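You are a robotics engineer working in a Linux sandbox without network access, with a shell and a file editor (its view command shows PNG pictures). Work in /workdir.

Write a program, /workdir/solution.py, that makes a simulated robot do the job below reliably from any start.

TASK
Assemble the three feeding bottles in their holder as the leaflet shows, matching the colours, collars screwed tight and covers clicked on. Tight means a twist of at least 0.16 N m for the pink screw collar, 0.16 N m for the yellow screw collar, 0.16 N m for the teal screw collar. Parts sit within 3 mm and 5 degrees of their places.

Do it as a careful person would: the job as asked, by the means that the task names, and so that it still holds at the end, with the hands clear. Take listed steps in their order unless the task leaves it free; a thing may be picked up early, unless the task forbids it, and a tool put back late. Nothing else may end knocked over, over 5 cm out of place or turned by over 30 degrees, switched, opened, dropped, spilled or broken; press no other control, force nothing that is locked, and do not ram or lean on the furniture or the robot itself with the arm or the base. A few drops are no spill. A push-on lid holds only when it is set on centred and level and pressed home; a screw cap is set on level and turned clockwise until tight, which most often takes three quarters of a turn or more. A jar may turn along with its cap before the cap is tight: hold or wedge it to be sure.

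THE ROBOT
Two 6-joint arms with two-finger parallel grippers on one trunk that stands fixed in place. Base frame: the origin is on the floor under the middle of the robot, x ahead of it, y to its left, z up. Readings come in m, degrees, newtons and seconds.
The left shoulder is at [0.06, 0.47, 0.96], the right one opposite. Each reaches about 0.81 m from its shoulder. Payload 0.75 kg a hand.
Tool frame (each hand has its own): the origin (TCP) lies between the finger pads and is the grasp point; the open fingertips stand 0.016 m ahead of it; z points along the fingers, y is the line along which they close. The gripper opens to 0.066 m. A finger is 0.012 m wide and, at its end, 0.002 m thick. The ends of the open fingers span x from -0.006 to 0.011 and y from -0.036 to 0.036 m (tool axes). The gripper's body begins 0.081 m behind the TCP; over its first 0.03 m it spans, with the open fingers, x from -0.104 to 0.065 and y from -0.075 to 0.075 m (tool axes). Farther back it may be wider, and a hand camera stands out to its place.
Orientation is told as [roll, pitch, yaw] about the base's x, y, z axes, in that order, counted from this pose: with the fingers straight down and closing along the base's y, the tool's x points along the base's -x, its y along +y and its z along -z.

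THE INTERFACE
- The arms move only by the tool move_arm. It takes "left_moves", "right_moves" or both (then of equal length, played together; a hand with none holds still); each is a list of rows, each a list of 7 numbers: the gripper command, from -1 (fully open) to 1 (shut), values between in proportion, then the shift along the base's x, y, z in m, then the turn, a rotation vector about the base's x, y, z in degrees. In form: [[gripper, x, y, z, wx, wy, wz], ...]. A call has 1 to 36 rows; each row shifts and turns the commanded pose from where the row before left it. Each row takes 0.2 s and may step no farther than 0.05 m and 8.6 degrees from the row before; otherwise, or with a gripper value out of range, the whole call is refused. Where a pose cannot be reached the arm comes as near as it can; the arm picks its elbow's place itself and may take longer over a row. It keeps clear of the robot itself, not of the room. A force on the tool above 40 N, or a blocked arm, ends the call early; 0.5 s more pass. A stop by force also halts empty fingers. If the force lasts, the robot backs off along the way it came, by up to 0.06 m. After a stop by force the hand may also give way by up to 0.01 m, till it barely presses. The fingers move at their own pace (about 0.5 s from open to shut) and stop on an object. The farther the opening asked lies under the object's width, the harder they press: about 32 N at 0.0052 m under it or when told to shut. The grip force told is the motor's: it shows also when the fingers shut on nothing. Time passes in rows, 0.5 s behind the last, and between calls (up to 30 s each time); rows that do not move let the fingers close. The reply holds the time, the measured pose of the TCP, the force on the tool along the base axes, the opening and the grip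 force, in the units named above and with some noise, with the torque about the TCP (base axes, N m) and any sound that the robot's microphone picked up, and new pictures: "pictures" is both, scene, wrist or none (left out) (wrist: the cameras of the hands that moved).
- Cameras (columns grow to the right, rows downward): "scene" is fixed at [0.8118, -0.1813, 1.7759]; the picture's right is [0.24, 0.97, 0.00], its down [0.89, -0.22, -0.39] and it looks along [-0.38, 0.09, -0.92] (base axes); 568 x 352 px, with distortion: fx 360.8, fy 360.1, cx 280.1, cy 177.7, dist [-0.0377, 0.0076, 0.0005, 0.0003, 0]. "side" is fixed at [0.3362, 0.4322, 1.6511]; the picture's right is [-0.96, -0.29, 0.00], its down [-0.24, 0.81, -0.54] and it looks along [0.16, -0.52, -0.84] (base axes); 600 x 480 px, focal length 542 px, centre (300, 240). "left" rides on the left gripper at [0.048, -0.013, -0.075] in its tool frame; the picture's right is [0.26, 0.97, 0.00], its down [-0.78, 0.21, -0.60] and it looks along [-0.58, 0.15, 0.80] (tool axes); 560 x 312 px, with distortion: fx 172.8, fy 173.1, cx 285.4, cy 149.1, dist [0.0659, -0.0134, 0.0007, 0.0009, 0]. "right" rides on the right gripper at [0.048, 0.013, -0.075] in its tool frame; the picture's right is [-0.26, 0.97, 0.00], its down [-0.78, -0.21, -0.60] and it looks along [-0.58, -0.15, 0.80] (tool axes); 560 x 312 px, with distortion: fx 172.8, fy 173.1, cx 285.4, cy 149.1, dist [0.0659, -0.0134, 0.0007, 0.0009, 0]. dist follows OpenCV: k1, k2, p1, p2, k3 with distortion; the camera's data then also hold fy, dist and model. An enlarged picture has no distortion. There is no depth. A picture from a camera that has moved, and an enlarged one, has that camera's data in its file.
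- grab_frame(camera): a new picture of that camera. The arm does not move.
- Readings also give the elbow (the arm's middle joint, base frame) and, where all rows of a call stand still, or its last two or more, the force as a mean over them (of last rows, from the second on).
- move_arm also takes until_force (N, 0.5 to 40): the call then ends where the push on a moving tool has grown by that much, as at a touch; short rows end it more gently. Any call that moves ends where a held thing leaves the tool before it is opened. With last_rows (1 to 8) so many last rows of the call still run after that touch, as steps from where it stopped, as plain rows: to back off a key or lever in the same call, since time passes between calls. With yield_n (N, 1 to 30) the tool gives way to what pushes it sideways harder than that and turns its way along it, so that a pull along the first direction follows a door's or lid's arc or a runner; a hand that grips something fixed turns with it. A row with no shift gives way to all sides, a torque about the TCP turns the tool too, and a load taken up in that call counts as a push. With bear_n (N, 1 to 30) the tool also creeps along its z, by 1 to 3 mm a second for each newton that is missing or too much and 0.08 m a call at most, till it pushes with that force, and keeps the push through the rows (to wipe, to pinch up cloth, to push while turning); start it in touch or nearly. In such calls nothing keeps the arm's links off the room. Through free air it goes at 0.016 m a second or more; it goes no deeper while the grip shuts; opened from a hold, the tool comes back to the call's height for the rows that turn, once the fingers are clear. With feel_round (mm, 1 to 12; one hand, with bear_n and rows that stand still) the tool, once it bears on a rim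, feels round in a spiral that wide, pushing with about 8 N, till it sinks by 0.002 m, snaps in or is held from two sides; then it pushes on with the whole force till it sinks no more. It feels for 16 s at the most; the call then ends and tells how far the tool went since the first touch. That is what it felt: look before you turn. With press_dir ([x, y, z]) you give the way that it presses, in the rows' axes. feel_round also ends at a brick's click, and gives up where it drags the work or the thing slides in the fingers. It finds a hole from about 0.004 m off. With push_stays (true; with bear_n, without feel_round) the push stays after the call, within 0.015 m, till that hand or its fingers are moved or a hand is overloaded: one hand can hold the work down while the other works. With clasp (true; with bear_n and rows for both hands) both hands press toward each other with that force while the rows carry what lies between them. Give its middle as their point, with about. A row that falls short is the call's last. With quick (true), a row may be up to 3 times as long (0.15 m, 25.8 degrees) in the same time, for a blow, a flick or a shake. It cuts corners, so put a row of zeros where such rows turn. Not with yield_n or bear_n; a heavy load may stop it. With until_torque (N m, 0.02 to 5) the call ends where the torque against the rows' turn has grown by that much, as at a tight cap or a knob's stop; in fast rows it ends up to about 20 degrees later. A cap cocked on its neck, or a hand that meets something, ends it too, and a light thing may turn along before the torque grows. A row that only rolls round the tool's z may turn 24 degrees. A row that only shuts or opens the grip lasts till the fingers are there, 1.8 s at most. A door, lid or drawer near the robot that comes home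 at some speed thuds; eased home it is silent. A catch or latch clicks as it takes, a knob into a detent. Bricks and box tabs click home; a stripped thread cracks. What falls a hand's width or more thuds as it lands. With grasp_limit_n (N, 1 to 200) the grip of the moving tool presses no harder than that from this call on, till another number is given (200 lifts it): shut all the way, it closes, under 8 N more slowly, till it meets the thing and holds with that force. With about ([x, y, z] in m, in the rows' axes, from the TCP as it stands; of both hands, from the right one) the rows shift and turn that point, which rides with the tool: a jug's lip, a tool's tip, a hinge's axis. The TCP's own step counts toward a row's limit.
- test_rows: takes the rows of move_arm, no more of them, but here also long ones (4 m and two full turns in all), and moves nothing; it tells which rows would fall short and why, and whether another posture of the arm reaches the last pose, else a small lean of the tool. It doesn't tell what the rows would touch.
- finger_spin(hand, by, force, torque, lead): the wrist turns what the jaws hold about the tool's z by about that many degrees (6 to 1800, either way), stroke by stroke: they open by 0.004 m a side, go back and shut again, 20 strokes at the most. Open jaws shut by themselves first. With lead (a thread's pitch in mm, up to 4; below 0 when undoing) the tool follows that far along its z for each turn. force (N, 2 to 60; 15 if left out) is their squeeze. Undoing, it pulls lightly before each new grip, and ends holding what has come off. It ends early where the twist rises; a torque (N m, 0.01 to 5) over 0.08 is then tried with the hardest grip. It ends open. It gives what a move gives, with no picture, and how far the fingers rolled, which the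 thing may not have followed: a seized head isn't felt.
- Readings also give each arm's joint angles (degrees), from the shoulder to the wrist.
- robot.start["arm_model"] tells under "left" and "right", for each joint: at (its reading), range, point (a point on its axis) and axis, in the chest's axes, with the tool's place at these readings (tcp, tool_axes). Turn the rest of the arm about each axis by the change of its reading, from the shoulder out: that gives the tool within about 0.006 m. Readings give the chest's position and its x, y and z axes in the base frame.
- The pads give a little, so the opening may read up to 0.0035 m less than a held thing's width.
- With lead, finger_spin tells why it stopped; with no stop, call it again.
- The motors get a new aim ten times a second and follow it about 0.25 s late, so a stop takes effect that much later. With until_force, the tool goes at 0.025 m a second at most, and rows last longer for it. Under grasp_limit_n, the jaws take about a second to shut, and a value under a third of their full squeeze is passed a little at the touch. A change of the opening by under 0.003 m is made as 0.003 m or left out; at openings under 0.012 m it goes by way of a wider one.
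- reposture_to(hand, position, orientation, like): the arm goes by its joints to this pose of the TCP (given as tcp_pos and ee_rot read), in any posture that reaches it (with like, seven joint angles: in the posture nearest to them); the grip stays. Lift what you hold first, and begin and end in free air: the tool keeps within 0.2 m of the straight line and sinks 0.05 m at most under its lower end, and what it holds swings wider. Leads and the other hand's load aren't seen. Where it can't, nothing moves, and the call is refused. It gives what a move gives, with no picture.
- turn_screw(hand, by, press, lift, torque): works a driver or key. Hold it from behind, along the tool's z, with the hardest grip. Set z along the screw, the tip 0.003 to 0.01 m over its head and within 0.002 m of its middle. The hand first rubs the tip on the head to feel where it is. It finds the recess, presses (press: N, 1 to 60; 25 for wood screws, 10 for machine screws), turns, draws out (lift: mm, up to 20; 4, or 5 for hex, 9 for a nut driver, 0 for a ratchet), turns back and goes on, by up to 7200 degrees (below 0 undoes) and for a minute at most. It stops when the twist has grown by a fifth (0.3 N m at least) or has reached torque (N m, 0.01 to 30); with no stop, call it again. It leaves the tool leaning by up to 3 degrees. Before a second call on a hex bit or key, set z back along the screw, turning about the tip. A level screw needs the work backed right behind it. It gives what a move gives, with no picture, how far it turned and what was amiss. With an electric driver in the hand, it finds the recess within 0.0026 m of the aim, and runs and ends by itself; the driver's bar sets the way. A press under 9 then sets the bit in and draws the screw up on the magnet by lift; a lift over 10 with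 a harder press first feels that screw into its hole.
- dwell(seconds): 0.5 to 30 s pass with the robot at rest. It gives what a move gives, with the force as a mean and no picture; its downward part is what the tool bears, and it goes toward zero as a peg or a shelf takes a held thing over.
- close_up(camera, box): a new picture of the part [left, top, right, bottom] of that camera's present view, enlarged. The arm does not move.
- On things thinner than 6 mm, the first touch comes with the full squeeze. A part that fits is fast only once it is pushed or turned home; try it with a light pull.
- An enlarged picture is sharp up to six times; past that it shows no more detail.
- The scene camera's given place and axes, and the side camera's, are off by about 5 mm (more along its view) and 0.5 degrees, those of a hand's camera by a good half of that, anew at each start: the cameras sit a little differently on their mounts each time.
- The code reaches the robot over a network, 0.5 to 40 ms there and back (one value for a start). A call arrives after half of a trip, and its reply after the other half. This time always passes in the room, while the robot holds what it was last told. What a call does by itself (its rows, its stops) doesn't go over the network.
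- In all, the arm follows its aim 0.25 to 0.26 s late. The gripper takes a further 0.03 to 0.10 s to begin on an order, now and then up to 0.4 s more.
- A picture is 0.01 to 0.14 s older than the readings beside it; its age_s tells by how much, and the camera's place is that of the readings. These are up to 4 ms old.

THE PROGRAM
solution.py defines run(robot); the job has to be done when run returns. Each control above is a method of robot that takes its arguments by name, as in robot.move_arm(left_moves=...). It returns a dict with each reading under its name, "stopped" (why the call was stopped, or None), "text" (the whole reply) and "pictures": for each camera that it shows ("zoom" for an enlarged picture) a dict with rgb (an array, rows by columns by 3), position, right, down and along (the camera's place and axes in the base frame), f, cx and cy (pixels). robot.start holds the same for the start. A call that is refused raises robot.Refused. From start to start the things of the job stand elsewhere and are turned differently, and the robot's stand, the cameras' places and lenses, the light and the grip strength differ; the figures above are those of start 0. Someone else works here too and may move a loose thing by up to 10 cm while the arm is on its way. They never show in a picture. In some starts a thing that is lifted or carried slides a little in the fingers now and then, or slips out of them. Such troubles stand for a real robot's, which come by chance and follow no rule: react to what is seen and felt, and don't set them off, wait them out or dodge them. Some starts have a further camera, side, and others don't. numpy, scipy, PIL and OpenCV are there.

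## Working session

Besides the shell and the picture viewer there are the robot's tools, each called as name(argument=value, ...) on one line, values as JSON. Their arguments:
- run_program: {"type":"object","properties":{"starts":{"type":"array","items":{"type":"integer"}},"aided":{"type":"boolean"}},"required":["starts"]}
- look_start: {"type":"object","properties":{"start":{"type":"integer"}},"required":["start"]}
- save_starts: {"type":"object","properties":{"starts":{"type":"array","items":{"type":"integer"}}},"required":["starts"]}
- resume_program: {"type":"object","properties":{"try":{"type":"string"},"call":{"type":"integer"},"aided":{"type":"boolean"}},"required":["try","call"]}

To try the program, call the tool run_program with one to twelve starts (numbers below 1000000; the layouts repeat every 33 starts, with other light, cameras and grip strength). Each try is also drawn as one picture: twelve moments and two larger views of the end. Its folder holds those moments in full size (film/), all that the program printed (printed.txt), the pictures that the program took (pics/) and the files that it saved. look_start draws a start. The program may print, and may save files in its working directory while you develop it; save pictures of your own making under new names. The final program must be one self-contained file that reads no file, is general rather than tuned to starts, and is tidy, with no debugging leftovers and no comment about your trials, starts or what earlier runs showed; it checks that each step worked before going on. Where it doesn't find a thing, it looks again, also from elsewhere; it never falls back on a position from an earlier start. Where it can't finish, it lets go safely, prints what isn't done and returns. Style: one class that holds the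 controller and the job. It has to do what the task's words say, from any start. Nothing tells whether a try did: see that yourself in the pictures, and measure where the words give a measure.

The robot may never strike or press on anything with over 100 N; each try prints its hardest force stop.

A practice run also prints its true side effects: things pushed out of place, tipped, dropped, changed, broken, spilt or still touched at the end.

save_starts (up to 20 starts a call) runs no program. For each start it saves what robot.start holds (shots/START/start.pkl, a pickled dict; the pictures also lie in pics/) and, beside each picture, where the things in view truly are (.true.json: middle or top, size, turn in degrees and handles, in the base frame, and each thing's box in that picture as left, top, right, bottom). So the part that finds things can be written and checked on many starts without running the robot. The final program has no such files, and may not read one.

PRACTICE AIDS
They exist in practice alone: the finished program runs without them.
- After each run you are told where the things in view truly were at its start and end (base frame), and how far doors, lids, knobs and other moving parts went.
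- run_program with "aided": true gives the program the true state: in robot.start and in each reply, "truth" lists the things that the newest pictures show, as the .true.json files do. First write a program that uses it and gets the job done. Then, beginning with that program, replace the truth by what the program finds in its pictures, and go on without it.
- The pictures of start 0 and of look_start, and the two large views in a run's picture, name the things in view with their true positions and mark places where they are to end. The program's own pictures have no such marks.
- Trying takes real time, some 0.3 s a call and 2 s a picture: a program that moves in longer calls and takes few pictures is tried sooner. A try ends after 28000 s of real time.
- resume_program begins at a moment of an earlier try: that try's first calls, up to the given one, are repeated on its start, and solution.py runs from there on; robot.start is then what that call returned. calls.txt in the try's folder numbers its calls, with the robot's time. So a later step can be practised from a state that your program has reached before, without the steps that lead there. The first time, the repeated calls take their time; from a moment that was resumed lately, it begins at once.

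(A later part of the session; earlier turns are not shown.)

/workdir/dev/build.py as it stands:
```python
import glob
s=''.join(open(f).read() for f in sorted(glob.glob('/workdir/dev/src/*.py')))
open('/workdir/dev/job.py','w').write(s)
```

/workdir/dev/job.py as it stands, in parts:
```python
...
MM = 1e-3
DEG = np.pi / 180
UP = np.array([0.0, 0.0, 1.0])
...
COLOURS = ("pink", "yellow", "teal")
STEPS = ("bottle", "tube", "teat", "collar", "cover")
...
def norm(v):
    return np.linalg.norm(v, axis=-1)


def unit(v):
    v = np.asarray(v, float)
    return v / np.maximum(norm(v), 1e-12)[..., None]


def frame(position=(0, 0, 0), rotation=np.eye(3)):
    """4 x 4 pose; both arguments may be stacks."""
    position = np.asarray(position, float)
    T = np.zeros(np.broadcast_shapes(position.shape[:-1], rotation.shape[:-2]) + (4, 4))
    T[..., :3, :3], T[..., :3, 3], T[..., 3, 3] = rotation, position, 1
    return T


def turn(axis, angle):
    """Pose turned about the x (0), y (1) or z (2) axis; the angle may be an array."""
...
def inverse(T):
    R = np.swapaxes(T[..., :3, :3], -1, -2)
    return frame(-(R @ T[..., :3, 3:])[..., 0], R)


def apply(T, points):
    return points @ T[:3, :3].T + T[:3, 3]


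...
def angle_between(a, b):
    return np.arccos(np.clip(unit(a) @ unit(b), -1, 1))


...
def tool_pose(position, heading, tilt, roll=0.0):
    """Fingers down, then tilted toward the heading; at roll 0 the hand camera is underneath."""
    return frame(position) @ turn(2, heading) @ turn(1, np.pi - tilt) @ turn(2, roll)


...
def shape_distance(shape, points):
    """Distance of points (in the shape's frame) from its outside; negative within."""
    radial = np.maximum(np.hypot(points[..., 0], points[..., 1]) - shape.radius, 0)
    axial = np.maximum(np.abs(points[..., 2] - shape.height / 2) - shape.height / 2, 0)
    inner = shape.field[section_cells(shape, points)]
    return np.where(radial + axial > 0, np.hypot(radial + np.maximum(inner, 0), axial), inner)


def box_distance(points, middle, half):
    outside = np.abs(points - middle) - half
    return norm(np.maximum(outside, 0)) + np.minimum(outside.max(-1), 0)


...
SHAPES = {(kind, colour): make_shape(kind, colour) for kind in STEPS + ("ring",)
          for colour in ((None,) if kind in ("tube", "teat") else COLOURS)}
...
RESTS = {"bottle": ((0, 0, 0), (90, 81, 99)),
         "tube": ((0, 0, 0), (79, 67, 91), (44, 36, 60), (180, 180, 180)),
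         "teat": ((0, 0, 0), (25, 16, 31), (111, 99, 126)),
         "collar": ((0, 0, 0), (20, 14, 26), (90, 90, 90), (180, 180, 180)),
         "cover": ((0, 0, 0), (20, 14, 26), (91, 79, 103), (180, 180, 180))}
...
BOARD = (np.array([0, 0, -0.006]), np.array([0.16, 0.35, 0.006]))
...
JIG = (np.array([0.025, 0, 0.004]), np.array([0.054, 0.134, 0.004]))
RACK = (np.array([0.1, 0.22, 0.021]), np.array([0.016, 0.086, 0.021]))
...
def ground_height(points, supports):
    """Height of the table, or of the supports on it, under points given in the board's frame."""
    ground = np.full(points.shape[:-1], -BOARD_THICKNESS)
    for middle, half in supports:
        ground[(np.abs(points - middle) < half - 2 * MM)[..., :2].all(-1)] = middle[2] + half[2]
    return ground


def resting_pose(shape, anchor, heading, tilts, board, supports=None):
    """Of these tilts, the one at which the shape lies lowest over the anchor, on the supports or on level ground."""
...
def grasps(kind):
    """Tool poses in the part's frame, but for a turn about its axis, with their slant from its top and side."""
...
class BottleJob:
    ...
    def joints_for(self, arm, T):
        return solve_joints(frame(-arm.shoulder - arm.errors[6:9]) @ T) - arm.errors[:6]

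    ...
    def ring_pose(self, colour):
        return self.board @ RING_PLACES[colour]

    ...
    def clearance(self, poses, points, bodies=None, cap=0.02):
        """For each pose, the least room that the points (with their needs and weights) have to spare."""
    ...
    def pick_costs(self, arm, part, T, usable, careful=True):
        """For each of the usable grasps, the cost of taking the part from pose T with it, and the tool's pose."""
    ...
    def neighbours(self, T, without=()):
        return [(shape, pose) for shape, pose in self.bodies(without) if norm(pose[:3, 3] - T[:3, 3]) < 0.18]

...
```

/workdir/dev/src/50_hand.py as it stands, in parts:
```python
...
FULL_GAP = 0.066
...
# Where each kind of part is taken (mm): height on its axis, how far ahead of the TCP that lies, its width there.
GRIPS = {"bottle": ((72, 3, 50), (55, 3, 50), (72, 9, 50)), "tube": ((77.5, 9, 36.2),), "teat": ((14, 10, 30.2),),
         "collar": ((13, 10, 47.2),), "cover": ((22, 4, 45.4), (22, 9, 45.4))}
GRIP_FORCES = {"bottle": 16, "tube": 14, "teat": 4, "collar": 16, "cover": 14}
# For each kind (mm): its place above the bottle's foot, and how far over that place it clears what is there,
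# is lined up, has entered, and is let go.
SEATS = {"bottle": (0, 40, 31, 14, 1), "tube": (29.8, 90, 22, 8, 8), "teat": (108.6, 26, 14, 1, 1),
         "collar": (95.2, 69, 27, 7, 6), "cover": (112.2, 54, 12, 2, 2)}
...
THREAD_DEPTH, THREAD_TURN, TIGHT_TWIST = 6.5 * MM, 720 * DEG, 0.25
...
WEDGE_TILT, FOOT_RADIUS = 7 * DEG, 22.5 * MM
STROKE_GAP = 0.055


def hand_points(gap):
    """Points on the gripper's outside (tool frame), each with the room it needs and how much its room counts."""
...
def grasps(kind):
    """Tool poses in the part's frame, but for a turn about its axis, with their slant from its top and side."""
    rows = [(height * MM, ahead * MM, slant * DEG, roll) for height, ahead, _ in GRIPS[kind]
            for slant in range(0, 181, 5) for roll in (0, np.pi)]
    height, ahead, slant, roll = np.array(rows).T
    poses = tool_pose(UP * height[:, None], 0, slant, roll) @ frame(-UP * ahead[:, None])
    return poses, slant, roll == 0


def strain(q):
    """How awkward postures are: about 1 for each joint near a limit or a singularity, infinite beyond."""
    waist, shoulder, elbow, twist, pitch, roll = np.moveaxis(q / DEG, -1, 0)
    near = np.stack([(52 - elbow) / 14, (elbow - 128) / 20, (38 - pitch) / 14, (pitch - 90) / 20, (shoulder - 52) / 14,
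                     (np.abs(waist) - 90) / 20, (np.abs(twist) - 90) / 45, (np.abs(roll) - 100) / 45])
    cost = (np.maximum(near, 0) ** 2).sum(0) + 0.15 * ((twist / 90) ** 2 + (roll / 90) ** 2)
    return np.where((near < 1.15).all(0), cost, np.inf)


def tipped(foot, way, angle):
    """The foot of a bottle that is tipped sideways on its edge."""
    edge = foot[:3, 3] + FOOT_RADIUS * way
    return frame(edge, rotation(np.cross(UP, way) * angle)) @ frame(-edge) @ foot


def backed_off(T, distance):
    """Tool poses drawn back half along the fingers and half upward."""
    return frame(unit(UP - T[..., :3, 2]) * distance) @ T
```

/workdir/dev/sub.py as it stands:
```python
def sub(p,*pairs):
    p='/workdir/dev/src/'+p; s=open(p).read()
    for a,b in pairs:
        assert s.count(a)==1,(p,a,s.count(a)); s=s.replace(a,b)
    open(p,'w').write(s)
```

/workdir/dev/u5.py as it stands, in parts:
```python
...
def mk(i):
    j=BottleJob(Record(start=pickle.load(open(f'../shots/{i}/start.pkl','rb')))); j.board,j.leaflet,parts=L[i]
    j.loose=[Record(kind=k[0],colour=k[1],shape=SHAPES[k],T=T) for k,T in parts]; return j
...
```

```bash
cd /workdir/dev; cat u5.py
(time python u5.py $(seq 0 2 32) > v/u5a.txt 2>&1 &  python u5.py $(seq 1 2 31) > v/u5b.txt 2>&1; wait) 2>&1 | grep real; sort -n v/u5a.txt v/u5b.txt | cut -c1-220
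```

```text
from job import *
import pickle,time,sys
np.set_printoptions(precision=1,suppress=True,linewidth=200)
L=pickle.load(open('v/layouts.pkl','rb'))
def mk(i):
    j=BottleJob(Record(start=pickle.load(open(f'../shots/{i}/start.pkl','rb')))); j.board,j.leaflet,parts=L[i]
    j.loose=[Record(kind=k[0],colour=k[1],shape=SHAPES[k],T=T) for k,T in parts]; return j
if __name__=='__main__':
  for i in map(int,sys.argv[1:]):
    j=mk(i); t0=time.time(); o=f'{i} B{j.board[0,3]:.3f},{j.board[1,3]:.3f}:'
    for kind in STEPS:
        o+=f'\n  {kind}:'
        for c in (COLOURS[::-1] if kind in('bottle','tube') else COLOURS):
            P=[p for p in j.loose if p.kind==kind and p.colour in(None,c)]; p=P[0]; T0=p.T; o+=f' | t{np.degrees(np.arccos(p.T[2,2])):.0f}'
            for n in range(3):
                pl=j.plan_pick(p,c)
                if pl is None: o+=f' FAIL{p.T[:2,3]*100}'; break
                o+=f" {pl.arm.name[0]}{np.degrees(angle_between(pl.pose[:3,2],-p.T[:3,2])):.0f}/{pl.cost:.1f}"
                if pl.direct: break
                p.T=pl.rest; o+='>'+('U' if p.T[2,2]>.9 else 'L')
            j.loose=[x for x in j.loose if x is not p]; p.T=j.seat_pose(kind,c); j.stacks[c].append(p)
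    print(o,' (%.0f s)'%(time.time()-t0),flush=True)
real	2m47.438s
  bottle: | t0 l0/3.1>U r25/0.1 | t0 r35/0.1 | t0 l40/0.3
  bottle: | t0 l10/3.1>U r30/0.1 | t0 r20/0.2 | t90 l50/0.5
  bottle: | t0 l15/3.2>U r20/0.1 | t0 r30/0.1 | t0 l30/0.1
  bottle: | t0 l20/0.8 | t0 l20/0.1 | t0 l20/0.2
  bottle: | t0 l20/3.1>U r35/0.0 | t0 l55/3.1 | t0 l40/0.4
  bottle: | t0 l25/0.2 | t0 l20/0.3 | t90 l50/0.6
  bottle: | t0 l25/0.2 | t0 l20/0.5 | t90 l50/0.6
  bottle: | t0 l25/0.2 | t0 l25/0.2 | t0 l20/0.3
  bottle: | t0 l25/0.3 | t0 l25/0.1 | t0 l20/0.3
  bottle: | t0 l30/0.2 | t0 l25/0.2 | t90 l120/5.1>L l50/0.5
  bottle: | t0 l35/0.3 | t0 l20/0.3 | t0 l25/0.1
  bottle: | t0 l40/0.4 | t0 l25/0.2 | t0 l25/0.1
  bottle: | t0 l40/0.4 | t0 l25/0.2 | t0 l25/0.2
  bottle: | t0 l45/1.0 | t0 r20/0.1 | t0 l25/0.2
  bottle: | t0 l50/2.4 | t0 l40/0.2 | t0 l25/0.1
  bottle: | t0 l50/2.4 | t0 r30/0.1 | t0 l25/0.0
  bottle: | t0 l50/2.5 | t0 l35/0.1 | t90 l50/0.4
  bottle: | t0 l55/4.0 | t0 r20/0.1 | t0 r20/0.1
  bottle: | t0 r25/0.1 | t0 l25/0.1 | t90 l50/0.4
  bottle: | t0 r25/0.1 | t0 l30/0.0 | t0 l25/0.2
  bottle: | t0 r25/0.1 | t0 r20/0.1 | t0 l25/0.2
  bottle: | t0 r25/0.1 | t0 r40/0.3 | t0 l25/0.1
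  bottle: | t0 r30/0.0 | t0 l25/0.2 | t0 l20/0.2
  bottle: | t0 r50/1.8 | t0 l35/0.3 | t0 l25/0.1
  bottle: | t90 FAIL[67.2 34. ] | t0 l25/0.2 | t0 l20/0.1
  bottle: | t90 l115/5.0>L r50/1.0 | t0 l30/0.3 | t0 l25/0.2
  bottle: | t90 l120/6.3>L l60/1.3 | t0 l30/0.1 | t0 l25/0.2
  bottle: | t90 l50/0.3 | t0 l25/0.2 | t0 l20/0.2
  bottle: | t90 l50/3.4>U r25/0.1 | t0 l45/0.7 | t0 l30/0.2
  bottle: | t90 l50/3.4>U r25/0.1 | t0 r55/2.0 | t0 l40/0.3
  bottle: | t90 l50/3.4>U r30/0.0 | t0 l55/2.8 | t0 l40/0.4
  bottle: | t90 l60/3.1 | t0 l40/0.3 | t0 r30/0.1
  bottle: | t90 l60/3.3 | t0 r40/0.3 | t90 l55/0.8
  collar: | t0 l25/0.1 | t0 r20/0.3 | t0 r20/0.2
  collar: | t0 l25/0.1 | t0 r30/0.3 | t0 r25/0.1
  collar: | t0 l25/0.1 | t0 r30/0.3 | t0 r25/0.1
  collar: | t0 r0/3.1>U l25/0.1 | t0 l20/0.2 | t0 r25/0.3
  collar: | t0 r0/3.1>U l25/0.1 | t0 r45/0.7 | t0 r25/0.2
  collar: | t0 r0/3.1>U l25/0.1 | t0 r45/1.3 | t0 r25/0.1
  collar: | t0 r20/0.3 | t0 r20/0.2 | t0 r20/0.2
  collar: | t0 r20/1.4 | t0 r25/0.3 | t18 r25/0.1
  collar: | t0 r25/3.7>U l25/0.2 | t0 l30/0.1 | t0 r20/0.4
  collar: | t0 r30/0.4 | t0 r25/0.2 | t19 r25/3.3>U r25/0.2
  collar: | t0 r30/0.4 | t0 r25/0.3 | t0 r20/0.2
  collar: | t0 r30/0.6 | t24 r30/0.1 | t0 r20/0.9
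  collar: | t0 r35/0.7 | t0 r25/0.1 | t0 r25/0.2
  collar: | t0 r35/0.8 | t0 r25/0.2 | t0 r25/0.2
  collar: | t0 r35/1.0 | t0 r30/0.2 | t0 r25/0.2
  collar: | t0 r35/1.1 | t0 l25/0.1 | t0 r20/0.5
  collar: | t0 r35/1.3 | t0 r25/0.2 | t0 r25/0.1
  collar: | t0 r40/0.5 | t0 r20/0.6 | t0 r20/0.4
  collar: | t0 r40/0.7 | t0 r20/0.2 | t0 r20/0.2
  collar: | t0 r40/0.7 | t0 r20/0.3 | t0 r20/0.8
  collar: | t0 r40/0.7 | t0 r30/0.2 | t0 r25/0.2
  collar: | t0 r45/3.8 | t0 r30/0.6 | t0 r20/0.4
  collar: | t0 r50/1.1 | t0 r35/0.4 | t0 r20/0.3
  collar: | t0 r50/1.8 | t19 r35/1.2 | t0 r20/0.3
  collar: | t0 r55/2.2 | t0 l30/0.2 | t0 r25/0.3
  collar: | t0 r60/3.4 | t0 r40/0.9 | t0 r30/0.1
  collar: | t0 r60/3.8 | t0 r45/0.4 | t0 r30/0.2
  collar: | t19 r20/0.1 | t0 r20/0.6 | t0 r20/0.3
  collar: | t19 r30/0.1 | t0 r20/0.4 | t0 r20/0.8
  collar: | t19 r65/2.8 | t0 r30/0.3 | t0 l25/0.1
  collar: | t20 r50/2.2 | t0 r30/0.2 | t0 r25/0.2
  collar: | t24 r40/1.2 | t0 r25/0.3 | t0 r25/0.1
  collar: | t24 r45/4.5 | t19 r0/3.1>U l30/0.1 | t0 r20/0.7
  cover: | t0 l25/0.1 | t0 r25/0.1 | t0 r25/0.3  (13 s)
  cover: | t0 l30/0.1 | t0 r40/0.5 | t0 r25/0.3  (19 s)
  cover: | t0 l40/1.2 | t0 r35/0.2 | t0 r25/0.1  (13 s)
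  cover: | t0 r10/3.1>U l25/0.1 | t0 r40/1.1 | t0 r30/0.1  (12 s)
  cover: | t0 r15/3.1>U l25/0.1 | t0 r35/0.2 | t0 r25/0.1  (10 s)
  cover: | t0 r15/3.1>U l25/0.1 | t0 r40/1.1 | t0 r30/0.0  (13 s)
  cover: | t0 r20/0.5 | t91 r55/0.6 | t0 r20/0.2  (7 s)
  cover: | t0 r20/0.5 | t91 r55/0.6 | t0 r20/0.4  (12 s)
  cover: | t0 r25/0.2 | t0 r20/0.4 | t0 r20/0.1  (11 s)
  cover: | t0 r25/0.2 | t91 r55/1.6 | t0 r25/0.2  (10 s)
  cover: | t0 r30/0.2 | t0 r20/0.3 | t0 r25/0.1  (16 s)
  cover: | t0 r30/0.2 | t0 r20/0.3 | t0 r25/0.3  (12 s)
  cover: | t0 r35/0.6 | t0 r25/0.1 | t0 r25/0.2  (10 s)
  cover: | t0 r35/0.7 | t0 r25/0.1 | t0 r25/0.2  (13 s)
  cover: | t0 r35/0.7 | t0 r25/0.1 | t0 r25/0.2  (8 s)
  cover: | t0 r35/1.0 | t20 r30/0.1 | t0 r25/0.1  (10 s)
  cover: | t0 r40/0.2 | t19 r30/0.0 | t0 r25/0.1  (6 s)
  cover: | t0 r40/0.2 | t91 FAIL[ 80.3 -33.3] | t0 r20/0.3  (5 s)
  cover: | t0 r40/0.2 | t91 r55/2.0 | t0 r20/0.4  (13 s)
  cover: | t0 r40/0.3 | t0 r20/1.0 | t0 r25/0.3  (11 s)
  cover: | t0 r40/0.3 | t0 r25/0.3 | t0 r20/0.5  (7 s)
  cover: | t0 r40/1.6 | t0 r25/0.2 | t0 r25/0.1  (7 s)
  cover: | t0 r40/4.5>U l45/0.4 | t0 r40/0.9 | t0 r30/0.1  (11 s)
  cover: | t0 r45/0.8 | t16 r35/0.0 | t0 r25/0.1  (6 s)
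  cover: | t0 r45/1.1 | t0 r35/0.2 | t0 r25/0.1  (6 s)
  cover: | t0 r50/0.7 | t0 r35/0.2 | t21 r40/0.1  (7 s)
  cover: | t0 r50/1.3 | t0 r35/0.1 | t0 r25/0.1  (7 s)
  cover: | t0 r50/1.4 | t0 r35/0.4 | t0 r25/0.1  (6 s)
  cover: | t0 r50/1.6 | t0 r35/0.2 | t0 r25/0.1  (2 s)
  cover: | t0 r50/1.6 | t21 r35/0.4 | t0 r30/0.2  (3 s)
  cover: | t0 r50/2.0 | t0 r35/0.3 | t0 r25/0.1  (9 s)
  cover: | t0 r60/2.0 | t0 r40/0.5 | t0 r30/0.1  (4 s)
  cover: | t19 r35/0.0 | t0 r30/0.2 | t0 r25/0.1  (21 s)
  teat: | t0 l20/0.3 | t0 l25/0.2 | t0 r20/0.5
  teat: | t0 l25/0.1 | t0 r20/0.3 | t0 r20/0.4
  teat: | t0 l25/0.1 | t0 r20/0.5 | t111 r75/1.4
  teat: | t0 l25/0.1 | t0 r30/0.1 | t111 r75/1.4
  teat: | t0 l25/0.1 | t23 r25/0.2 | t0 r20/0.6
  teat: | t0 l25/0.1 | t23 r40/0.5 | t0 r25/0.1
  teat: | t0 l25/0.2 | t0 r25/0.2 | t0 r20/0.6
  teat: | t0 l25/0.3 | t0 r30/0.5 | t0 r25/0.3
  teat: | t0 l30/0.1 | t0 r30/0.2 | t0 r20/0.3
  teat: | t0 l30/0.1 | t0 r30/0.3 | t0 r20/0.4
  teat: | t0 l30/0.1 | t111 r75/2.2 | t111 r75/1.4
  teat: | t0 l40/0.8 | t0 r30/0.1 | t0 r20/0.4
  teat: | t0 l40/1.3 | t0 r40/1.3 | t112 r140/6.0>L r70/1.1
  teat: | t0 l40/1.7 | t26 r30/0.5 | t0 r20/0.4
  teat: | t0 r15/3.1>U l25/0.1 | t0 r40/0.4 | t0 r25/0.5
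  teat: | t0 r20/0.4 | t0 r25/0.3 | t0 r20/0.7
  teat: | t0 r20/0.5 | t0 r20/1.8 | t0 r20/1.2
  teat: | t0 r25/0.2 | t29 r25/0.3 | t0 r20/0.7
  teat: | t0 r25/0.4 | t0 r20/0.5 | t112 r75/2.4
  teat: | t0 r25/0.7 | t0 r20/0.3 | t112 r75/1.5
  teat: | t0 r35/0.1 | t0 r20/0.4 | t0 r20/0.5
  teat: | t0 r35/0.2 | t111 r75/1.3 | t0 r25/0.3
  teat: | t0 r35/0.4 | t0 r20/0.4 | t0 r20/0.4
  teat: | t0 r35/0.5 | t0 r25/0.1 | t0 r25/0.3
  teat: | t0 r35/1.0 | t0 r25/0.3 | t0 r25/0.1
  teat: | t0 r35/1.3 | t0 r20/0.4 | t0 r25/0.3
  teat: | t0 r35/3.3 | t0 r20/0.4 | t0 r25/0.2
  teat: | t0 r45/1.1 | t0 l30/0.1 | t0 r20/0.4
  teat: | t0 r45/1.4 | t0 r30/0.2 | t0 r25/0.2
  teat: | t0 r45/1.7 | t0 r30/0.2 | t0 r25/0.2
  teat: | t0 r55/2.9 | t0 r55/3.2 | t0 r30/0.1
  teat: | t111 r75/1.8 | t0 r40/0.4 | t0 r30/0.4
  teat: | t23 r45/1.0 | t0 r25/0.2 | t111 r75/1.4
  tube: | t0 l35/0.4 | t79 l70/3.3 | t79 l40/0.8
  tube: | t0 l45/0.5 | t79 l55/0.6 | t79 FAIL[59.8 11.7]
  tube: | t6 l55/2.0 | t79 l40/0.2 | t88 l70/3.0
  tube: | t73 l45/0.2 | t79 l60/0.6 | t79 l40/0.3
  tube: | t79 FAIL[54.2 30.1] | t77 l45/0.2 | t0 l25/0.0
  tube: | t79 FAIL[60.4 22.3] | t79 l45/0.3 | t79 r55/1.0
  tube: | t79 FAIL[69.1 15.6] | t44 l75/4.2 | t79 l105/6.6>L l45/0.2
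  tube: | t79 l100/4.6>L r40/0.3 | t79 FAIL[66.8 17.9] | t79 l100/4.6>L r40/0.3
  tube: | t79 l100/9.6>L r35/5.1 | t79 l65/3.5 | t79 l45/0.9
  tube: | t79 l105/4.2>L l40/0.1 | t79 l100/6.3>L l35/0.1 | t79 l40/0.3
  tube: | t79 l35/0.1 | t0 l25/0.1 | t79 l90/4.6>L l40/0.2
  tube: | t79 l35/0.1 | t79 l40/0.4 | t79 l65/2.1
  tube: | t79 l50/0.6 | t79 l45/0.2 | t79 l40/0.8
  tube: | t79 l55/0.6 | t79 l65/1.1 | t79 l40/1.9
  tube: | t79 l55/0.7 | t79 l80/3.5 | t0 l25/0.1
  tube: | t79 l55/1.6 | t0 l40/0.9 | t79 l100/4.6>L l40/0.1
  tube: | t79 l55/1.8 | t79 l40/0.2 | t79 l45/0.2
  tube: | t79 l60/0.8 | t78 l40/0.2 | t70 l35/0.4
  tube: | t79 l70/1.7 | t70 FAIL[67.1 31.8] | t79 l35/0.2
  tube: | t79 l70/3.4 | t79 l40/0.8 | t0 l30/0.0
  tube: | t79 l80/3.1 | t88 l50/0.5 | t79 l60/0.8
  tube: | t79 l80/4.5>L r40/0.4 | t76 FAIL[59.1 26.9] | t79 l55/3.3
  tube: | t79 l80/6.5>L r50/0.7 | t79 l100/4.5>L r50/0.5 | t72 l45/0.3
  tube: | t79 l90/5.5>L l40/0.1 | t79 l70/1.3 | t79 FAIL[62.9 22.9]
  tube: | t79 l90/6.6>L l35/0.0 | t79 FAIL[49.  31.6] | t79 l45/0.3
  tube: | t79 l95/4.5>L r35/0.4 | t79 l45/0.2 | t0 l30/0.0
  tube: | t79 r45/3.2 | t88 FAIL[69.4 26.7] | t72 l45/0.3
  tube: | t79 r80/3.3 | t88 l50/2.5 | t79 l50/1.6
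  tube: | t88 l105/7.5>L l55/1.7 | t88 l80/2.7 | t79 l40/0.1
  tube: | t88 l50/0.5 | t70 l35/0.0 | t0 l25/0.2
  tube: | t88 l50/0.6 | t79 l65/2.0 | t79 l75/1.5
  tube: | t88 r100/4.9>L r55/0.7 | t0 l40/0.5 | t79 l40/0.3
  tube: | t88 r60/1.2 | t79 l65/1.0 | t79 l35/0.2
0 B0.535,-0.095:
1 B0.435,-0.095:
2 B0.435,0.055:
3 B0.435,-0.045:
4 B0.535,-0.095:
5 B0.435,-0.095:
6 B0.435,-0.045:
7 B0.585,-0.045:
8 B0.485,-0.045:
9 B0.535,-0.095:
10 B0.435,-0.045:
11 B0.485,0.005:
12 B0.485,-0.045:
13 B0.535,-0.045:
14 B0.485,-0.045:
15 B0.485,0.005:
16 B0.435,0.005:
17 B0.485,0.055:
18 B0.585,-0.045:
19 B0.435,0.055:
20 B0.485,0.005:
21 B0.435,0.005:
22 B0.435,-0.095:
23 B0.485,-0.045:
24 B0.435,-0.095:
25 B0.435,0.055:
26 B0.485,0.055:
27 B0.485,0.005:
28 B0.485,0.055:
29 B0.485,-0.045:
30 B0.435,0.055:
31 B0.485,-0.095:
32 B0.435,0.055:
```

```bash
cd /workdir/dev; cat > u6.py <<'E'
from u5 import *
import re
def fails():
    out=[]
    for f in ('v/u5a.txt','v/u5b.txt'):
        for l in open(f):
            if l[0]!=' ': i=int(l.split()[0])
            for m in re.finditer(r'FAIL\[([^\]]*)\]',l): out.append((i,l.split(':')[0].strip(),np.array(m.group(1).split(),float)/100))
    return sorted(out,key=lambda x:x[0])
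if __name__=='__main__':
  for i,kind,xy in fails():
    j=mk(i); p=min([p for p in j.loose if p.kind==kind],key=lambda p:norm(p.T[:2,3]-xy))
    j.loose=[q for q in j.loose if STEPS.index(q.kind)>=STEPS.index(kind)]
    a=apply(inverse(j.board)@p.T,p.shape.anchor); ax=p.T[:3,2]; holds=grasps(kind)[0]
    o=f'{i} {kind} anchor(board) {a*1e3} world {apply(p.T,p.shape.anchor)[:2]*1e3} head {np.degrees(np.arctan2(ax[1],ax[0])):.0f} tilt {np.degrees(np.arccos(ax[2])):.0f}'
    for arm in j.arms:
        o+=f' | {arm.name[0]} '+' '.join('%.1f'%j.pick_costs(arm,p,p.T,np.ones(len(holds),bool),c)[0].min() for c in (False,True))
    near=[(q.kind,int(1e3*shape_distance(q.shape,apply(inverse(q.T)@p.T,p.shape.skin)).min())) for q in j.loose if q is not p]
    print(o,[n for n in near if n[1]<40], 'leaf x %.0f'%(apply(inverse(j.leaflet),apply(p.T,p.shape.anchor))[0]*1e3))
E
python u6.py
```

```text
0 tube anchor(board) [126.1 319.1  18.2] world [661.1 224.1] head 114 tilt 79 | l 0.3 inf | r inf inf [] leaf x -92
4 tube anchor(board) [140.3 199.4  18.2] world [675.3 104.4] head -84 tilt 79 | l inf inf | r inf inf [] leaf x -64
6 tube anchor(board) [143.9 281.5  18.2] world [578.9 236.5] head -60 tilt 79 | l 0.0 inf | r inf inf [] leaf x -27
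17 tube anchor(board) [144.  248.8  18.2] world [629.  303.8] head 90 tilt 79 | l 0.3 inf | r inf inf [('tube', 17)] leaf x -86
18 tube anchor(board) [175.  350.2   6.1] world [760.  305.2] head 30 tilt 88 | l inf inf | r inf inf [] leaf x -17
20 tube anchor(board) [149.9 176.5  18.2] world [634.9 181.5] head 60 tilt 79 | l 1.8 inf | r inf inf [] leaf x -77
22 tube anchor(board) [184.6 244.9   6.2] world [619.6 149.9] head -78 tilt 79 | l 0.4 inf | r inf inf [] leaf x -25
23 cover anchor(board) [ 295. -286.   11.] world [ 780. -331.] head 174 tilt 91 | l inf inf | r inf inf [] leaf x 16
25 tube anchor(board) [ 62.3 186.4  18.2] world [497.3 241.4] head -84 tilt 79 | l 0.0 inf | r inf inf [] leaf x -121
27 tube anchor(board) [144.1 255.4  17.1] world [629.1 260.4] head -126 tilt 70 | l 0.5 inf | r inf inf [] leaf x -106
28 bottle anchor(board) [240. 285.  13.] world [725. 340.] head 0 tilt 90 | l 0.4 0.6 | r inf inf [] leaf x 25
31 tube anchor(board) [ 62.5 304.6  17.8] world [547.5 209.6] head -126 tilt 76 | l 0.1 inf | r inf inf [] leaf x -108
```

```bash
cd /workdir/dev; cp -r src src_0031 && python - <<'E'
from sub import sub
sub('50_hand.py',
('''GRIPS = {"bottle": ((72, 3, 50), (55, 3, 50), (72, 9, 50)), "tube": ((77.5, 9, 36.2),), "teat": ((14, 10, 30.2),),
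         "collar": ((13, 10, 47.2),), "cover": ((22, 4, 45.4), (22, 9, 45.4))}
GRIP_FORCES = {"bottle": 16, "tube": 14, "teat": 4, "collar": 16, "cover": 14}
''','''GRIPS = {"bottle": ((72, 3, 50), (55, 3, 50), (72, 9, 50)),
         "tube": ((77.5, 9, 36.2), (52, 11, 7.8), (36, 11, 7.8), (20, 12, 7.8)), "teat": ((14, 8, 30.2),),
         "collar": ((13, 10, 47.2),), "cover": ((22, 4, 45.4), (22, 9, 45.4))}
GRIP_FORCES = {"bottle": 16, "tube": 14, "teat": 8, "collar": 16, "cover": 14}
'''),
('''    """Tool poses in the part's frame, but for a turn about its axis, with their slant from its top and side."""
    rows = [(height * MM, ahead * MM, slant * DEG, roll) for height, ahead, _ in GRIPS[kind]
            for slant in range(0, 181, 5) for roll in (0, np.pi)]
    height, ahead, slant, roll = np.array(rows).T
    poses = tool_pose(UP * height[:, None], 0, slant, roll) @ frame(-UP * ahead[:, None])
    return poses, slant, roll == 0
''','''    """A table of grasps: tool pose in the part's frame (but for a turn about its axis), slant from its top, width,
    and whether it suits the work in the holder, where the camera must see under the part."""
    rows = [(*np.multiply(grip, MM), slant * DEG, roll) for grip in GRIPS[kind]
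            for slant in range(0, 181, 5) for roll in (0, np.pi)]
    height, ahead, width, slant, roll = np.array(rows).T
    poses = tool_pose(UP * height[:, None], 0, slant, roll) @ frame(-UP * ahead[:, None])
    return grasp_table(poses, slant, width, (roll == 0) & (width == width[0]))


def grasp_table(poses, slant, width, suits):
    table = np.recarray(len(poses), [("pose", float, (4, 4)), ("slant", float), ("width", float), ("suits", bool)])
    table.pose, table.slant, table.width, table.suits = poses, slant, width, suits
    return table


def opening(width, margin):
    return min(width + 2 * margin, FULL_GAP)
'''),
('''    """How awkward postures are: about 1 for each joint near a limit or a singularity, infinite beyond."""''',
 '''    """How awkward postures are: 1 or more for each joint near a limit or a singularity, infinite beyond."""'''),
('''    cost = (np.maximum(near, 0) ** 2).sum(0) + 0.15 * ((twist / 90) ** 2 + (roll / 90) ** 2)
    return np.where((near < 1.15).all(0), cost, np.inf)
''','''    cost = (np.maximum(near, 0) ** 2 + 6 * np.maximum(near - 1.1, 0)).sum(0) + 0.15 * (twist ** 2 + roll ** 2) / 90 ** 2
    return np.where((np.moveaxis(near, 0, -1) < (1.7, 1.15, 1.9, 1.15, 1.15, 1.15, 1.15, 1.4)).all(-1), cost, np.inf)
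'''))
E
cat > src/70_plan.py <<'E'

    # ---- choosing grasps

    def rate(self, arm, T, holds, margin, bodies=None, lifts=(0,), turns=TURNS):
        """Cost of each grasp (columns) at each turn about the axis (rows) of a part at pose T, and the tool poses.

        The fingers are open by a margin, and the tool must also reach the poses lifts higher.
        Without bodies, only the ground is kept clear of.
        """
        poses = (T @ turns)[:, None] @ holds.pose
        cost = np.where((poses[..., 2, 2] < 0.05) & (np.abs(poses[..., 2, 1]) < 0.72), 0.0, np.inf)
        if abs(T[2, 2]) < 0.8:
            cost += (poses[..., 2, 1] / 0.3) ** 2
        for lift in lifts:
            usable = np.isfinite(cost)
            cost[usable] += strain(self.joints_for(arm, frame(UP * lift) @ poses[usable])) / len(lifts)
        ground = ground_height(apply(inverse(self.board), T[:3, 3]), (BOARD,) if bodies is None else ())
        for width in np.unique(holds.width):
            points = hand_points(opening(width, margin))
            usable = np.isfinite(cost) & (holds.width == width)
            lowest = (poses[usable][:, 2] @ np.c_[points[:, :3], np.ones(len(points))].T).min(1)
            cost[usable] += np.where(lowest > self.board[2, 3] + ground, 0, np.inf)
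            usable &= np.isfinite(cost)
            if bodies is not None and usable.any():
                room = np.concatenate([np.minimum(self.clearance(chunk, points, bodies, 0.012),
                                                  self.clearance(backed_off(chunk, 0.025), points, bodies, 0.012))
                                       for chunk in np.array_split(poses[usable], usable.sum() // 150 + 1)])
                cost[usable] += np.where(room > 0, 2 * (1 - room / 0.012) ** 2, np.inf)
        return cost, poses

    def seat_pose(self, kind, colour):
        return self.ring_pose(colour) @ frame(UP * SEATS[kind][0] * MM)

    def rate_seat(self, arm, kind, colour, holds):
        _, clear, _, _, drop = np.array(SEATS[kind]) * MM
        return self.rate(arm, frame(UP * drop) @ self.seat_pose(kind, colour), holds, LEAVING_MARGIN, self.bodies(),
                         (0, clear - drop))[0]

    def seat_costs(self, arm, kind, colour):
        """For each grasp, the cost of setting the part into its place with it."""
        holds = grasps(kind)
        cost = np.full(len(holds), np.inf)
        usable = holds.suits & (holds.slant > 17 * DEG) & (holds.slant < 82 * DEG)
        cost[usable] = self.rate_seat(arm, kind, colour, holds[usable]).min(0)
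        return cost + ((holds.slant - 35 * DEG) / (45 * DEG)) ** 2

    def pick_costs(self, arm, part, T, usable, careful=True, margin=TAKING_MARGINS[0]):
        """For each of the usable grasps, the cost of taking the part from pose T with it, and the tool's pose."""
        holds = grasps(part.kind)
        cost, poses = np.full(len(holds), np.inf), np.zeros_like(holds.pose)
        if usable.any():
            bodies = self.bodies([part]) + [(part.shape, T)] if careful else None
            costs, options = self.rate(arm, T, holds[usable], margin, bodies, (0, 0.03))
            cost[usable], poses[usable] = costs.min(0), options[costs.argmin(0), np.arange(usable.sum())]
        return cost, poses

    def free_spots(self, part):
        """Places on the mat, in front of the holder or beside it, with room round them."""
        spots = np.moveaxis(np.mgrid[-0.125:0.06:0.02, -0.3:0.31:0.02, 0:1], 0, -1).reshape(-1, 3)
        room = np.minimum(box_distance(spots, *JIG) + 0.01, box_distance(spots, *RACK))
        preference = np.abs(spots[:, 1]) * 0.1 + np.maximum(spots[:, 0], 0) * 0.2
        spots = apply(self.board, spots)
        for shape, T in self.bodies([part]):
            room = np.minimum(room, norm((spots[:, None] - apply(T, shape.skin[::5]))[..., :2]).min(1))
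        chosen = []
        for index in np.argsort(preference - np.minimum(room, 0.075)):
            if room[index] > part.shape.radius + 0.012 and all(norm(spots[index] - spot) > 0.055 for spot in chosen):
                chosen.append(spots[index])
        return chosen[:8]

    def has_room(self, part, T):
        """Whether a part at pose T lies on the board, clear of everything."""
        skin = apply(T, part.shape.skin[::3])
        local = apply(inverse(self.board), skin)
        rooms = [shape_distance(shape, apply(inverse(pose), skin)).min() for shape, pose in self.neighbours(T, [part])]
        rooms += [box_distance(local, *box).min() for box in (JIG, RACK)]
        return min(rooms) > 0.008 and (np.abs(local[:, :2]) < BOARD[1][:2]).all()

    def stances(self, part, lying):
        """Ways to set a part down on the mat: its pose at rest, its pose as it is let go, and a cost."""
        kind, shape, result = part.kind, part.shape, []
        lie = next(tilt for tilt, _, _ in RESTS[kind] if tilt > 60)
        for spot in self.free_spots(part):
            if lying:
                for heading in np.arange(0, 360, 20) * DEG:
                    T = resting_pose(shape, spot, heading, [lie], self.board)
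                    T = frame((spot - apply(T, shape.middle)) * [1, 1, 0]) @ T
                    result.append((T, T, 1.0))
            elif kind != "tube":
                T = frame(spot)
                result.append((T, T, 0.0))
                for lean in {"teat": (15, 30), "collar": (15, 30), "cover": (12,)}.get(kind, ()):
                    result += [(T, resting_pose(shape, spot, heading, [lean], self.board), lean / 12)
                               for heading in np.arange(0, 360, 45) * DEG]
        return [stance for stance in result if self.has_room(part, stance[1])]

    def best_stance(self, part, offers, finishes):
        """The best way to set the part down so that some arm can then take it to its place, or None.

        offers: (arm, grasps, their costs so far); finishes: (arm, cost of seating with each grasp).
        """
        def onward(T, careful):
            key = (T.tobytes(), careful)
            if key not in known:
                known[key] = min((self.pick_costs(arm, part, T, np.isfinite(cost), careful)[0] + cost).min()
                                 for arm, cost in finishes)
            return known[key]

        def judge(stance, offer, careful):
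            (rest, release, cost), (arm, holds, before) = stance, offer
            costs, poses = self.rate(arm, release, holds, LEAVING_MARGIN, self.bodies([part]) if careful else None,
                                     (0, 0.03))
            row, index = np.unravel_index(np.argmin(costs + before), costs.shape)
            cost += costs[row, index] + before[index]
            if np.isfinite(cost):
                cost += min(onward(rest, careful), 30)
            return Record(cost=cost, arm=arm, index=index, pose=poses[row, index], rest=rest)

        known, best = {}, Record(cost=np.inf)
        for lying in (False, True):
            rough = [(judge(stance, offer, False).cost, stance, offer)
                     for stance in self.stances(part, lying) for offer in offers]
            for rank, (cost, stance, offer) in enumerate(sorted(rough, key=lambda option: option[0])[:40]):
                if cost + rank / 8 < best.cost:
                    best = min(best, judge(stance, offer, True), key=lambda option: option.cost)
            if best.cost < 8:
                break
        return best if np.isfinite(best.cost) else None

    def plan_pick(self, part, colour, detours=True):
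        """How to take a part that is meant for a ring, directly or to set it down for a better grasp; or None."""
        holds = grasps(part.kind)
        finishes = [(arm, self.seat_costs(arm, part.kind, colour)) for arm in self.arms]
        best = Record(cost=np.inf)
        for extra, margin in zip((0, 2), TAKING_MARGINS):
            for arm, finish in finishes if best.cost > extra else ():
                cost, poses = self.pick_costs(arm, part, part.T, np.isfinite(finish), margin=margin)
                cost += finish + extra
                index = np.argmin(cost)
                if cost[index] < best.cost:
                    best = Record(arm=arm, pose=poses[index], width=holds.width[index], margin=margin,
                                  cost=cost[index], direct=True)
        for extra, margin in zip((3, 5), TAKING_MARGINS) if detours else ():
            offers, poses = [], {}
            for arm in self.arms if best.cost > 2.5 * extra - 3 else ():
                cost, options = self.pick_costs(arm, part, part.T, np.ones(len(holds), bool), margin=margin)
                cost += 2 * np.abs(holds.slant - 90 * DEG) * (holds.width < holds.width[0]) + (holds.width < holds.width[0])
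                usable = np.argsort(cost)[:40]
                usable = usable[cost[usable] < cost.min() + 4]
                if len(usable):
                    offers.append((arm, holds[usable], cost[usable]))
                    poses[arm.name] = options[usable], holds.width[usable]
            stance = self.best_stance(part, offers, finishes) if offers else None
            if stance and stance.cost + extra < best.cost:
                pose, width = (column[stance.index] for column in poses[stance.arm.name])
                best = Record(arm=stance.arm, pose=pose, width=width, margin=margin, cost=stance.cost + extra,
                              direct=False, rest=stance.rest)
        return best if np.isfinite(best.cost) else None

    def plan_strokes(self, colour, lean):
        """How to turn a collar: arm, grasp, the way to tip the bottle, and the turns at which a stroke starts and ends."""
        holds = grasps("collar")
        holds = holds[holds.suits & (holds.slant > 12 * DEG) & (holds.slant < 72 * DEG)]
        holds.pose = frame(-UP * 0.002) @ holds.pose
        foot, level = self.ring_pose(colour), frame(UP * SEATS["collar"][0] * MM)
        angles = np.arange(165, -166, -5) * DEG
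        plans = []
        for arm in self.arms:
            upright = self.rate(arm, foot @ level, holds, STROKE_MARGIN, self.bodies(), (0, THREAD_DEPTH),
                                turn(2, angles))[0]
            sideways = unit(np.cross(UP, foot[:3, 3] - arm.shoulder))
            for way in (sideways, -sideways) if lean else (sideways,):
                cost = np.maximum(upright, self.rate(arm, tipped(foot, way, lean) @ level, holds, 0,
                                                     self.bodies(self.stacks[colour]), (0,), turn(2, angles))[0])
                for steps in range(4, 10 if lean else 25):
                    worst = (np.lib.stride_tricks.sliding_window_view(cost, steps + 1, 0).max(-1) + holds.slant
                             + (12 if lean else 30) / steps)
                    first, index = np.unravel_index(worst.argmin(), worst.shape)
                    plans.append(Record(arm=arm, hold=holds.pose[index], way=way, lean=lean, cost=worst.min(),
                                        first=angles[first], last=angles[first + steps]))
        best = min(plans, key=lambda plan: plan.cost)
        if not np.isfinite(best.cost):
            raise RuntimeError(f"there is no way to turn the {colour} collar")
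        return best
E
python - <<'E'
import sys; sys.path.insert(0,'/workdir/dev')
from sub import sub
sub('50_hand.py',('''STROKE_GAP = 0.055
''','''# How far each finger stands off a part: as it is taken (in the open, or where room is short), left, or turned.
TAKING_MARGINS, LEAVING_MARGIN, STROKE_MARGIN = (8 * MM, 4 * MM), 5 * MM, 4 * MM
'''))
E
python build.py; cat > u7.py <<'E'
from u6 import *
for i,kind,xy in fails()[int(sys.argv[1])::2]:
    j=mk(i); p=min([p for p in j.loose if p.kind==kind],key=lambda p:norm(p.T[:2,3]-xy)); t0=time.time()
    j.loose=[q for q in j.loose if STEPS.index(q.kind)>STEPS.index(kind) or q is p]
    for c in COLOURS:
        for k in STEPS[:STEPS.index(kind)]: j.stacks[c].append(Record(kind=k,shape=SHAPES[k,None if k in('tube','teat') else c],T=j.seat_pose(k,c)))
    o=f'{i} {kind}:'
    for n in range(3):
        pl=j.plan_pick(p,p.colour or 'pink')
        if pl is None: o+=' FAIL'; break
        o+=f" {pl.arm.name[0]}{np.degrees(angle_between(pl.pose[:3,2],-p.T[:3,2])):.0f}/{pl.cost:.1f} w{pl.width*1e3:.0f} m{pl.margin*1e3:.0f} tilt{np.degrees(np.arcsin(pl.pose[2,1])):.0f} q{np.degrees(j.joints_for(pl.arm,pl.pose)).round().astype(int)}"
        if pl.direct: break
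        p.T=pl.rest; o+=' >'+('U' if p.T[2,2]>.9 else 'L')
    print(o,'(%.0fs)'%(time.time()-t0),flush=True)
E
export OMP_NUM_THREADS=1; python u7.py 0 > v/a.txt 2>&1 & python u7.py 1 > v/b.txt 2>&1; wait; sort -n v/a.txt v/b.txt | sed 's/  */ /g'
```

```text
0 tube: FAIL (0s)
4 tube: FAIL (0s)
6 tube: l100/8.8 w8 m8 tilt0 q[-15 40 90 -25 37 63] >L l40/0.2 w36 m8 tilt0 q[-54 50 75 27 85 36] (2s)
17 tube: FAIL (1s)
18 tube: FAIL (0s)
20 tube: FAIL (0s)
22 tube: l90/7.7 w8 m8 tilt7 q[-27 63 43 -4 61 52] >L l55/0.5 w36 m8 tilt0 q[-67 42 84 20 69 43] (1s)
23 cover: r35/11.1 w45 m8 tilt7 q[ 14 68 50 -62 14 79] >U r25/0.2 w45 m8 tilt0 q[ 47 38 93 33 37 -74] (2s)
25 tube: l90/7.6 w8 m8 tilt15 q[-25 32 105 -4 25 61] >L l50/0.5 w36 m8 tilt0 q[-54 39 94 22 70 34] (2s)
27 tube: FAIL (0s)
28 bottle: l125/5.5 w50 m8 tilt0 q[-13 61 53 14 33 -23] >L l50/0.4 w50 m8 tilt0 q[-44 51 72 32 84 44] (1s)
31 tube: l90/7.1 w8 m8 tilt0 q[-19 59 50 -14 76 111] >L r45/0.5 w36 m8 tilt7 q[45 48 78 44 48 72] (1s)
```

```bash
cd /workdir/dev; python - <<'E'
from sub import sub
sub('50_hand.py',
('''    return grasp_table(poses, slant, width, (roll == 0) & (width == width[0]))


def grasp_table(poses, slant, width, suits):
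    table = np.recarray(len(poses), [("pose", float, (4, 4)), ("slant", float), ("width", float), ("suits", bool)])
    table.pose, table.slant, table.width, table.suits = poses, slant, width, suits
    return table
''','''    table = grasp_table(poses, width, 0.0, slant, roll == 0)
    if kind != "tube":
        return table
    # A tube in a tight corner may be pulled out by its stem, even askew, or by the two ends of its head.
    slant, roll, skew, height = np.meshgrid(np.arange(30, 151, 10) * DEG, (0, np.pi), np.array([-25, 0, 25]) * DEG,
                                            np.array([20, 36, 52]) * MM)
    stem = frame(UP * height[..., None]) @ turn(0, skew) @ tool_pose((0, 0, 0), 0, slant, roll) @ frame(-UP * 0.011)
    risk = 1 + 2 * np.abs(slant - 90 * DEG) + 3 * np.abs(skew) + (0.052 - height) * 30
    lean, roll, skew = np.meshgrid(np.arange(-40, 41, 20) * DEG, (-np.pi / 2, np.pi / 2), np.array([-15, 0, 15]) * DEG)
    head = frame([-0.007, 0, 0.076]) @ turn(2, lean) @ tool_pose((0, 0, 0), 0, np.pi / 2 + skew, roll) @ frame(-UP * 0.016)
    return np.concatenate([table, grasp_table(stem, 7.8 * MM, risk), grasp_table(head, 23 * MM, 4 + 4 * np.abs(skew))]
                          ).view(np.recarray)


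def grasp_table(poses, width, risk=0.0, slant=0.0, suits=False):
    columns = dict(width=width, risk=risk, slant=slant, suits=suits)
    table = np.recarray(poses.size // 16, [("pose", float, (4, 4))] + [(name, np.asarray(column).dtype)
                                                                       for name, column in columns.items()])
    table.pose = poses.reshape(-1, 4, 4)
    for name, column in columns.items():
        table[name] = np.ravel(column)
    return table
'''),
('''GRIPS = {"bottle": ((72, 3, 50), (55, 3, 50), (72, 9, 50)),
         "tube": ((77.5, 9, 36.2), (52, 11, 7.8), (36, 11, 7.8), (20, 12, 7.8)), "teat": ((14, 8, 30.2),),
''','''GRIPS = {"bottle": ((72, 3, 50), (55, 3, 50), (72, 9, 50)), "tube": ((77.5, 9, 36.2),), "teat": ((14, 8, 30.2),),
'''))
sub('70_plan.py',('''cost += 2 * np.abs(holds.slant - 90 * DEG) * (holds.width < holds.width[0]) + (holds.width < holds.width[0])''','cost += holds.risk'))
E
python build.py; export OMP_NUM_THREADS=1; python u7.py 0 > v/a.txt 2>&1 & python u7.py 1 > v/b.txt 2>&1; wait; sort -n v/a.txt v/b.txt | sed 's/  */ /g'
```

```text
0 tube: FAIL (0s)
4 tube: FAIL (0s)
6 tube: l90/9.2 w23 m8 tilt-11 q[-18 55 55 -16 70 -42] >L l40/0.1 w36 m8 tilt0 q[-63 46 83 22 84 28] (2s)
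17 tube: l75/9.2 w23 m8 tilt-4 q[-16 51 62 -1 54 -13] >L l35/0.1 w36 m8 tilt0 q[ -2 46 87 -28 83 -30] (1s)
18 tube: FAIL (0s)
20 tube: l75/10.9 w23 m8 tilt-3 q[-25 61 42 -7 61 12] >L l40/0.2 w36 m8 tilt0 q[-12 44 87 -31 77 -37] (2s)
22 tube: l90/7.7 w8 m8 tilt7 q[-27 63 43 -4 61 52] >L l55/0.5 w36 m8 tilt0 q[-67 42 84 20 69 43] (1s)
23 cover: r35/11.1 w45 m8 tilt7 q[ 14 68 50 -62 14 79] >U r25/0.2 w45 m8 tilt0 q[ 47 38 93 33 37 -74] (2s)
25 tube: l90/7.6 w8 m8 tilt15 q[-25 32 105 -4 25 61] >L l50/0.5 w36 m8 tilt0 q[-54 39 94 22 70 34] (2s)
27 tube: l90/10.5 w23 m8 tilt-20 q[-12 60 47 -26 69 30] >L l40/0.1 w36 m8 tilt0 q[-47 45 87 20 83 25] (2s)
28 bottle: l125/5.5 w50 m8 tilt0 q[-13 61 53 14 33 -23] >L l50/0.4 w50 m8 tilt0 q[-44 51 72 32 84 44] (1s)
31 tube: l90/7.6 w8 m8 tilt0 q[-19 59 50 -14 76 111] >L r45/0.5 w36 m8 tilt7 q[45 48 78 44 48 72] (1s)
```

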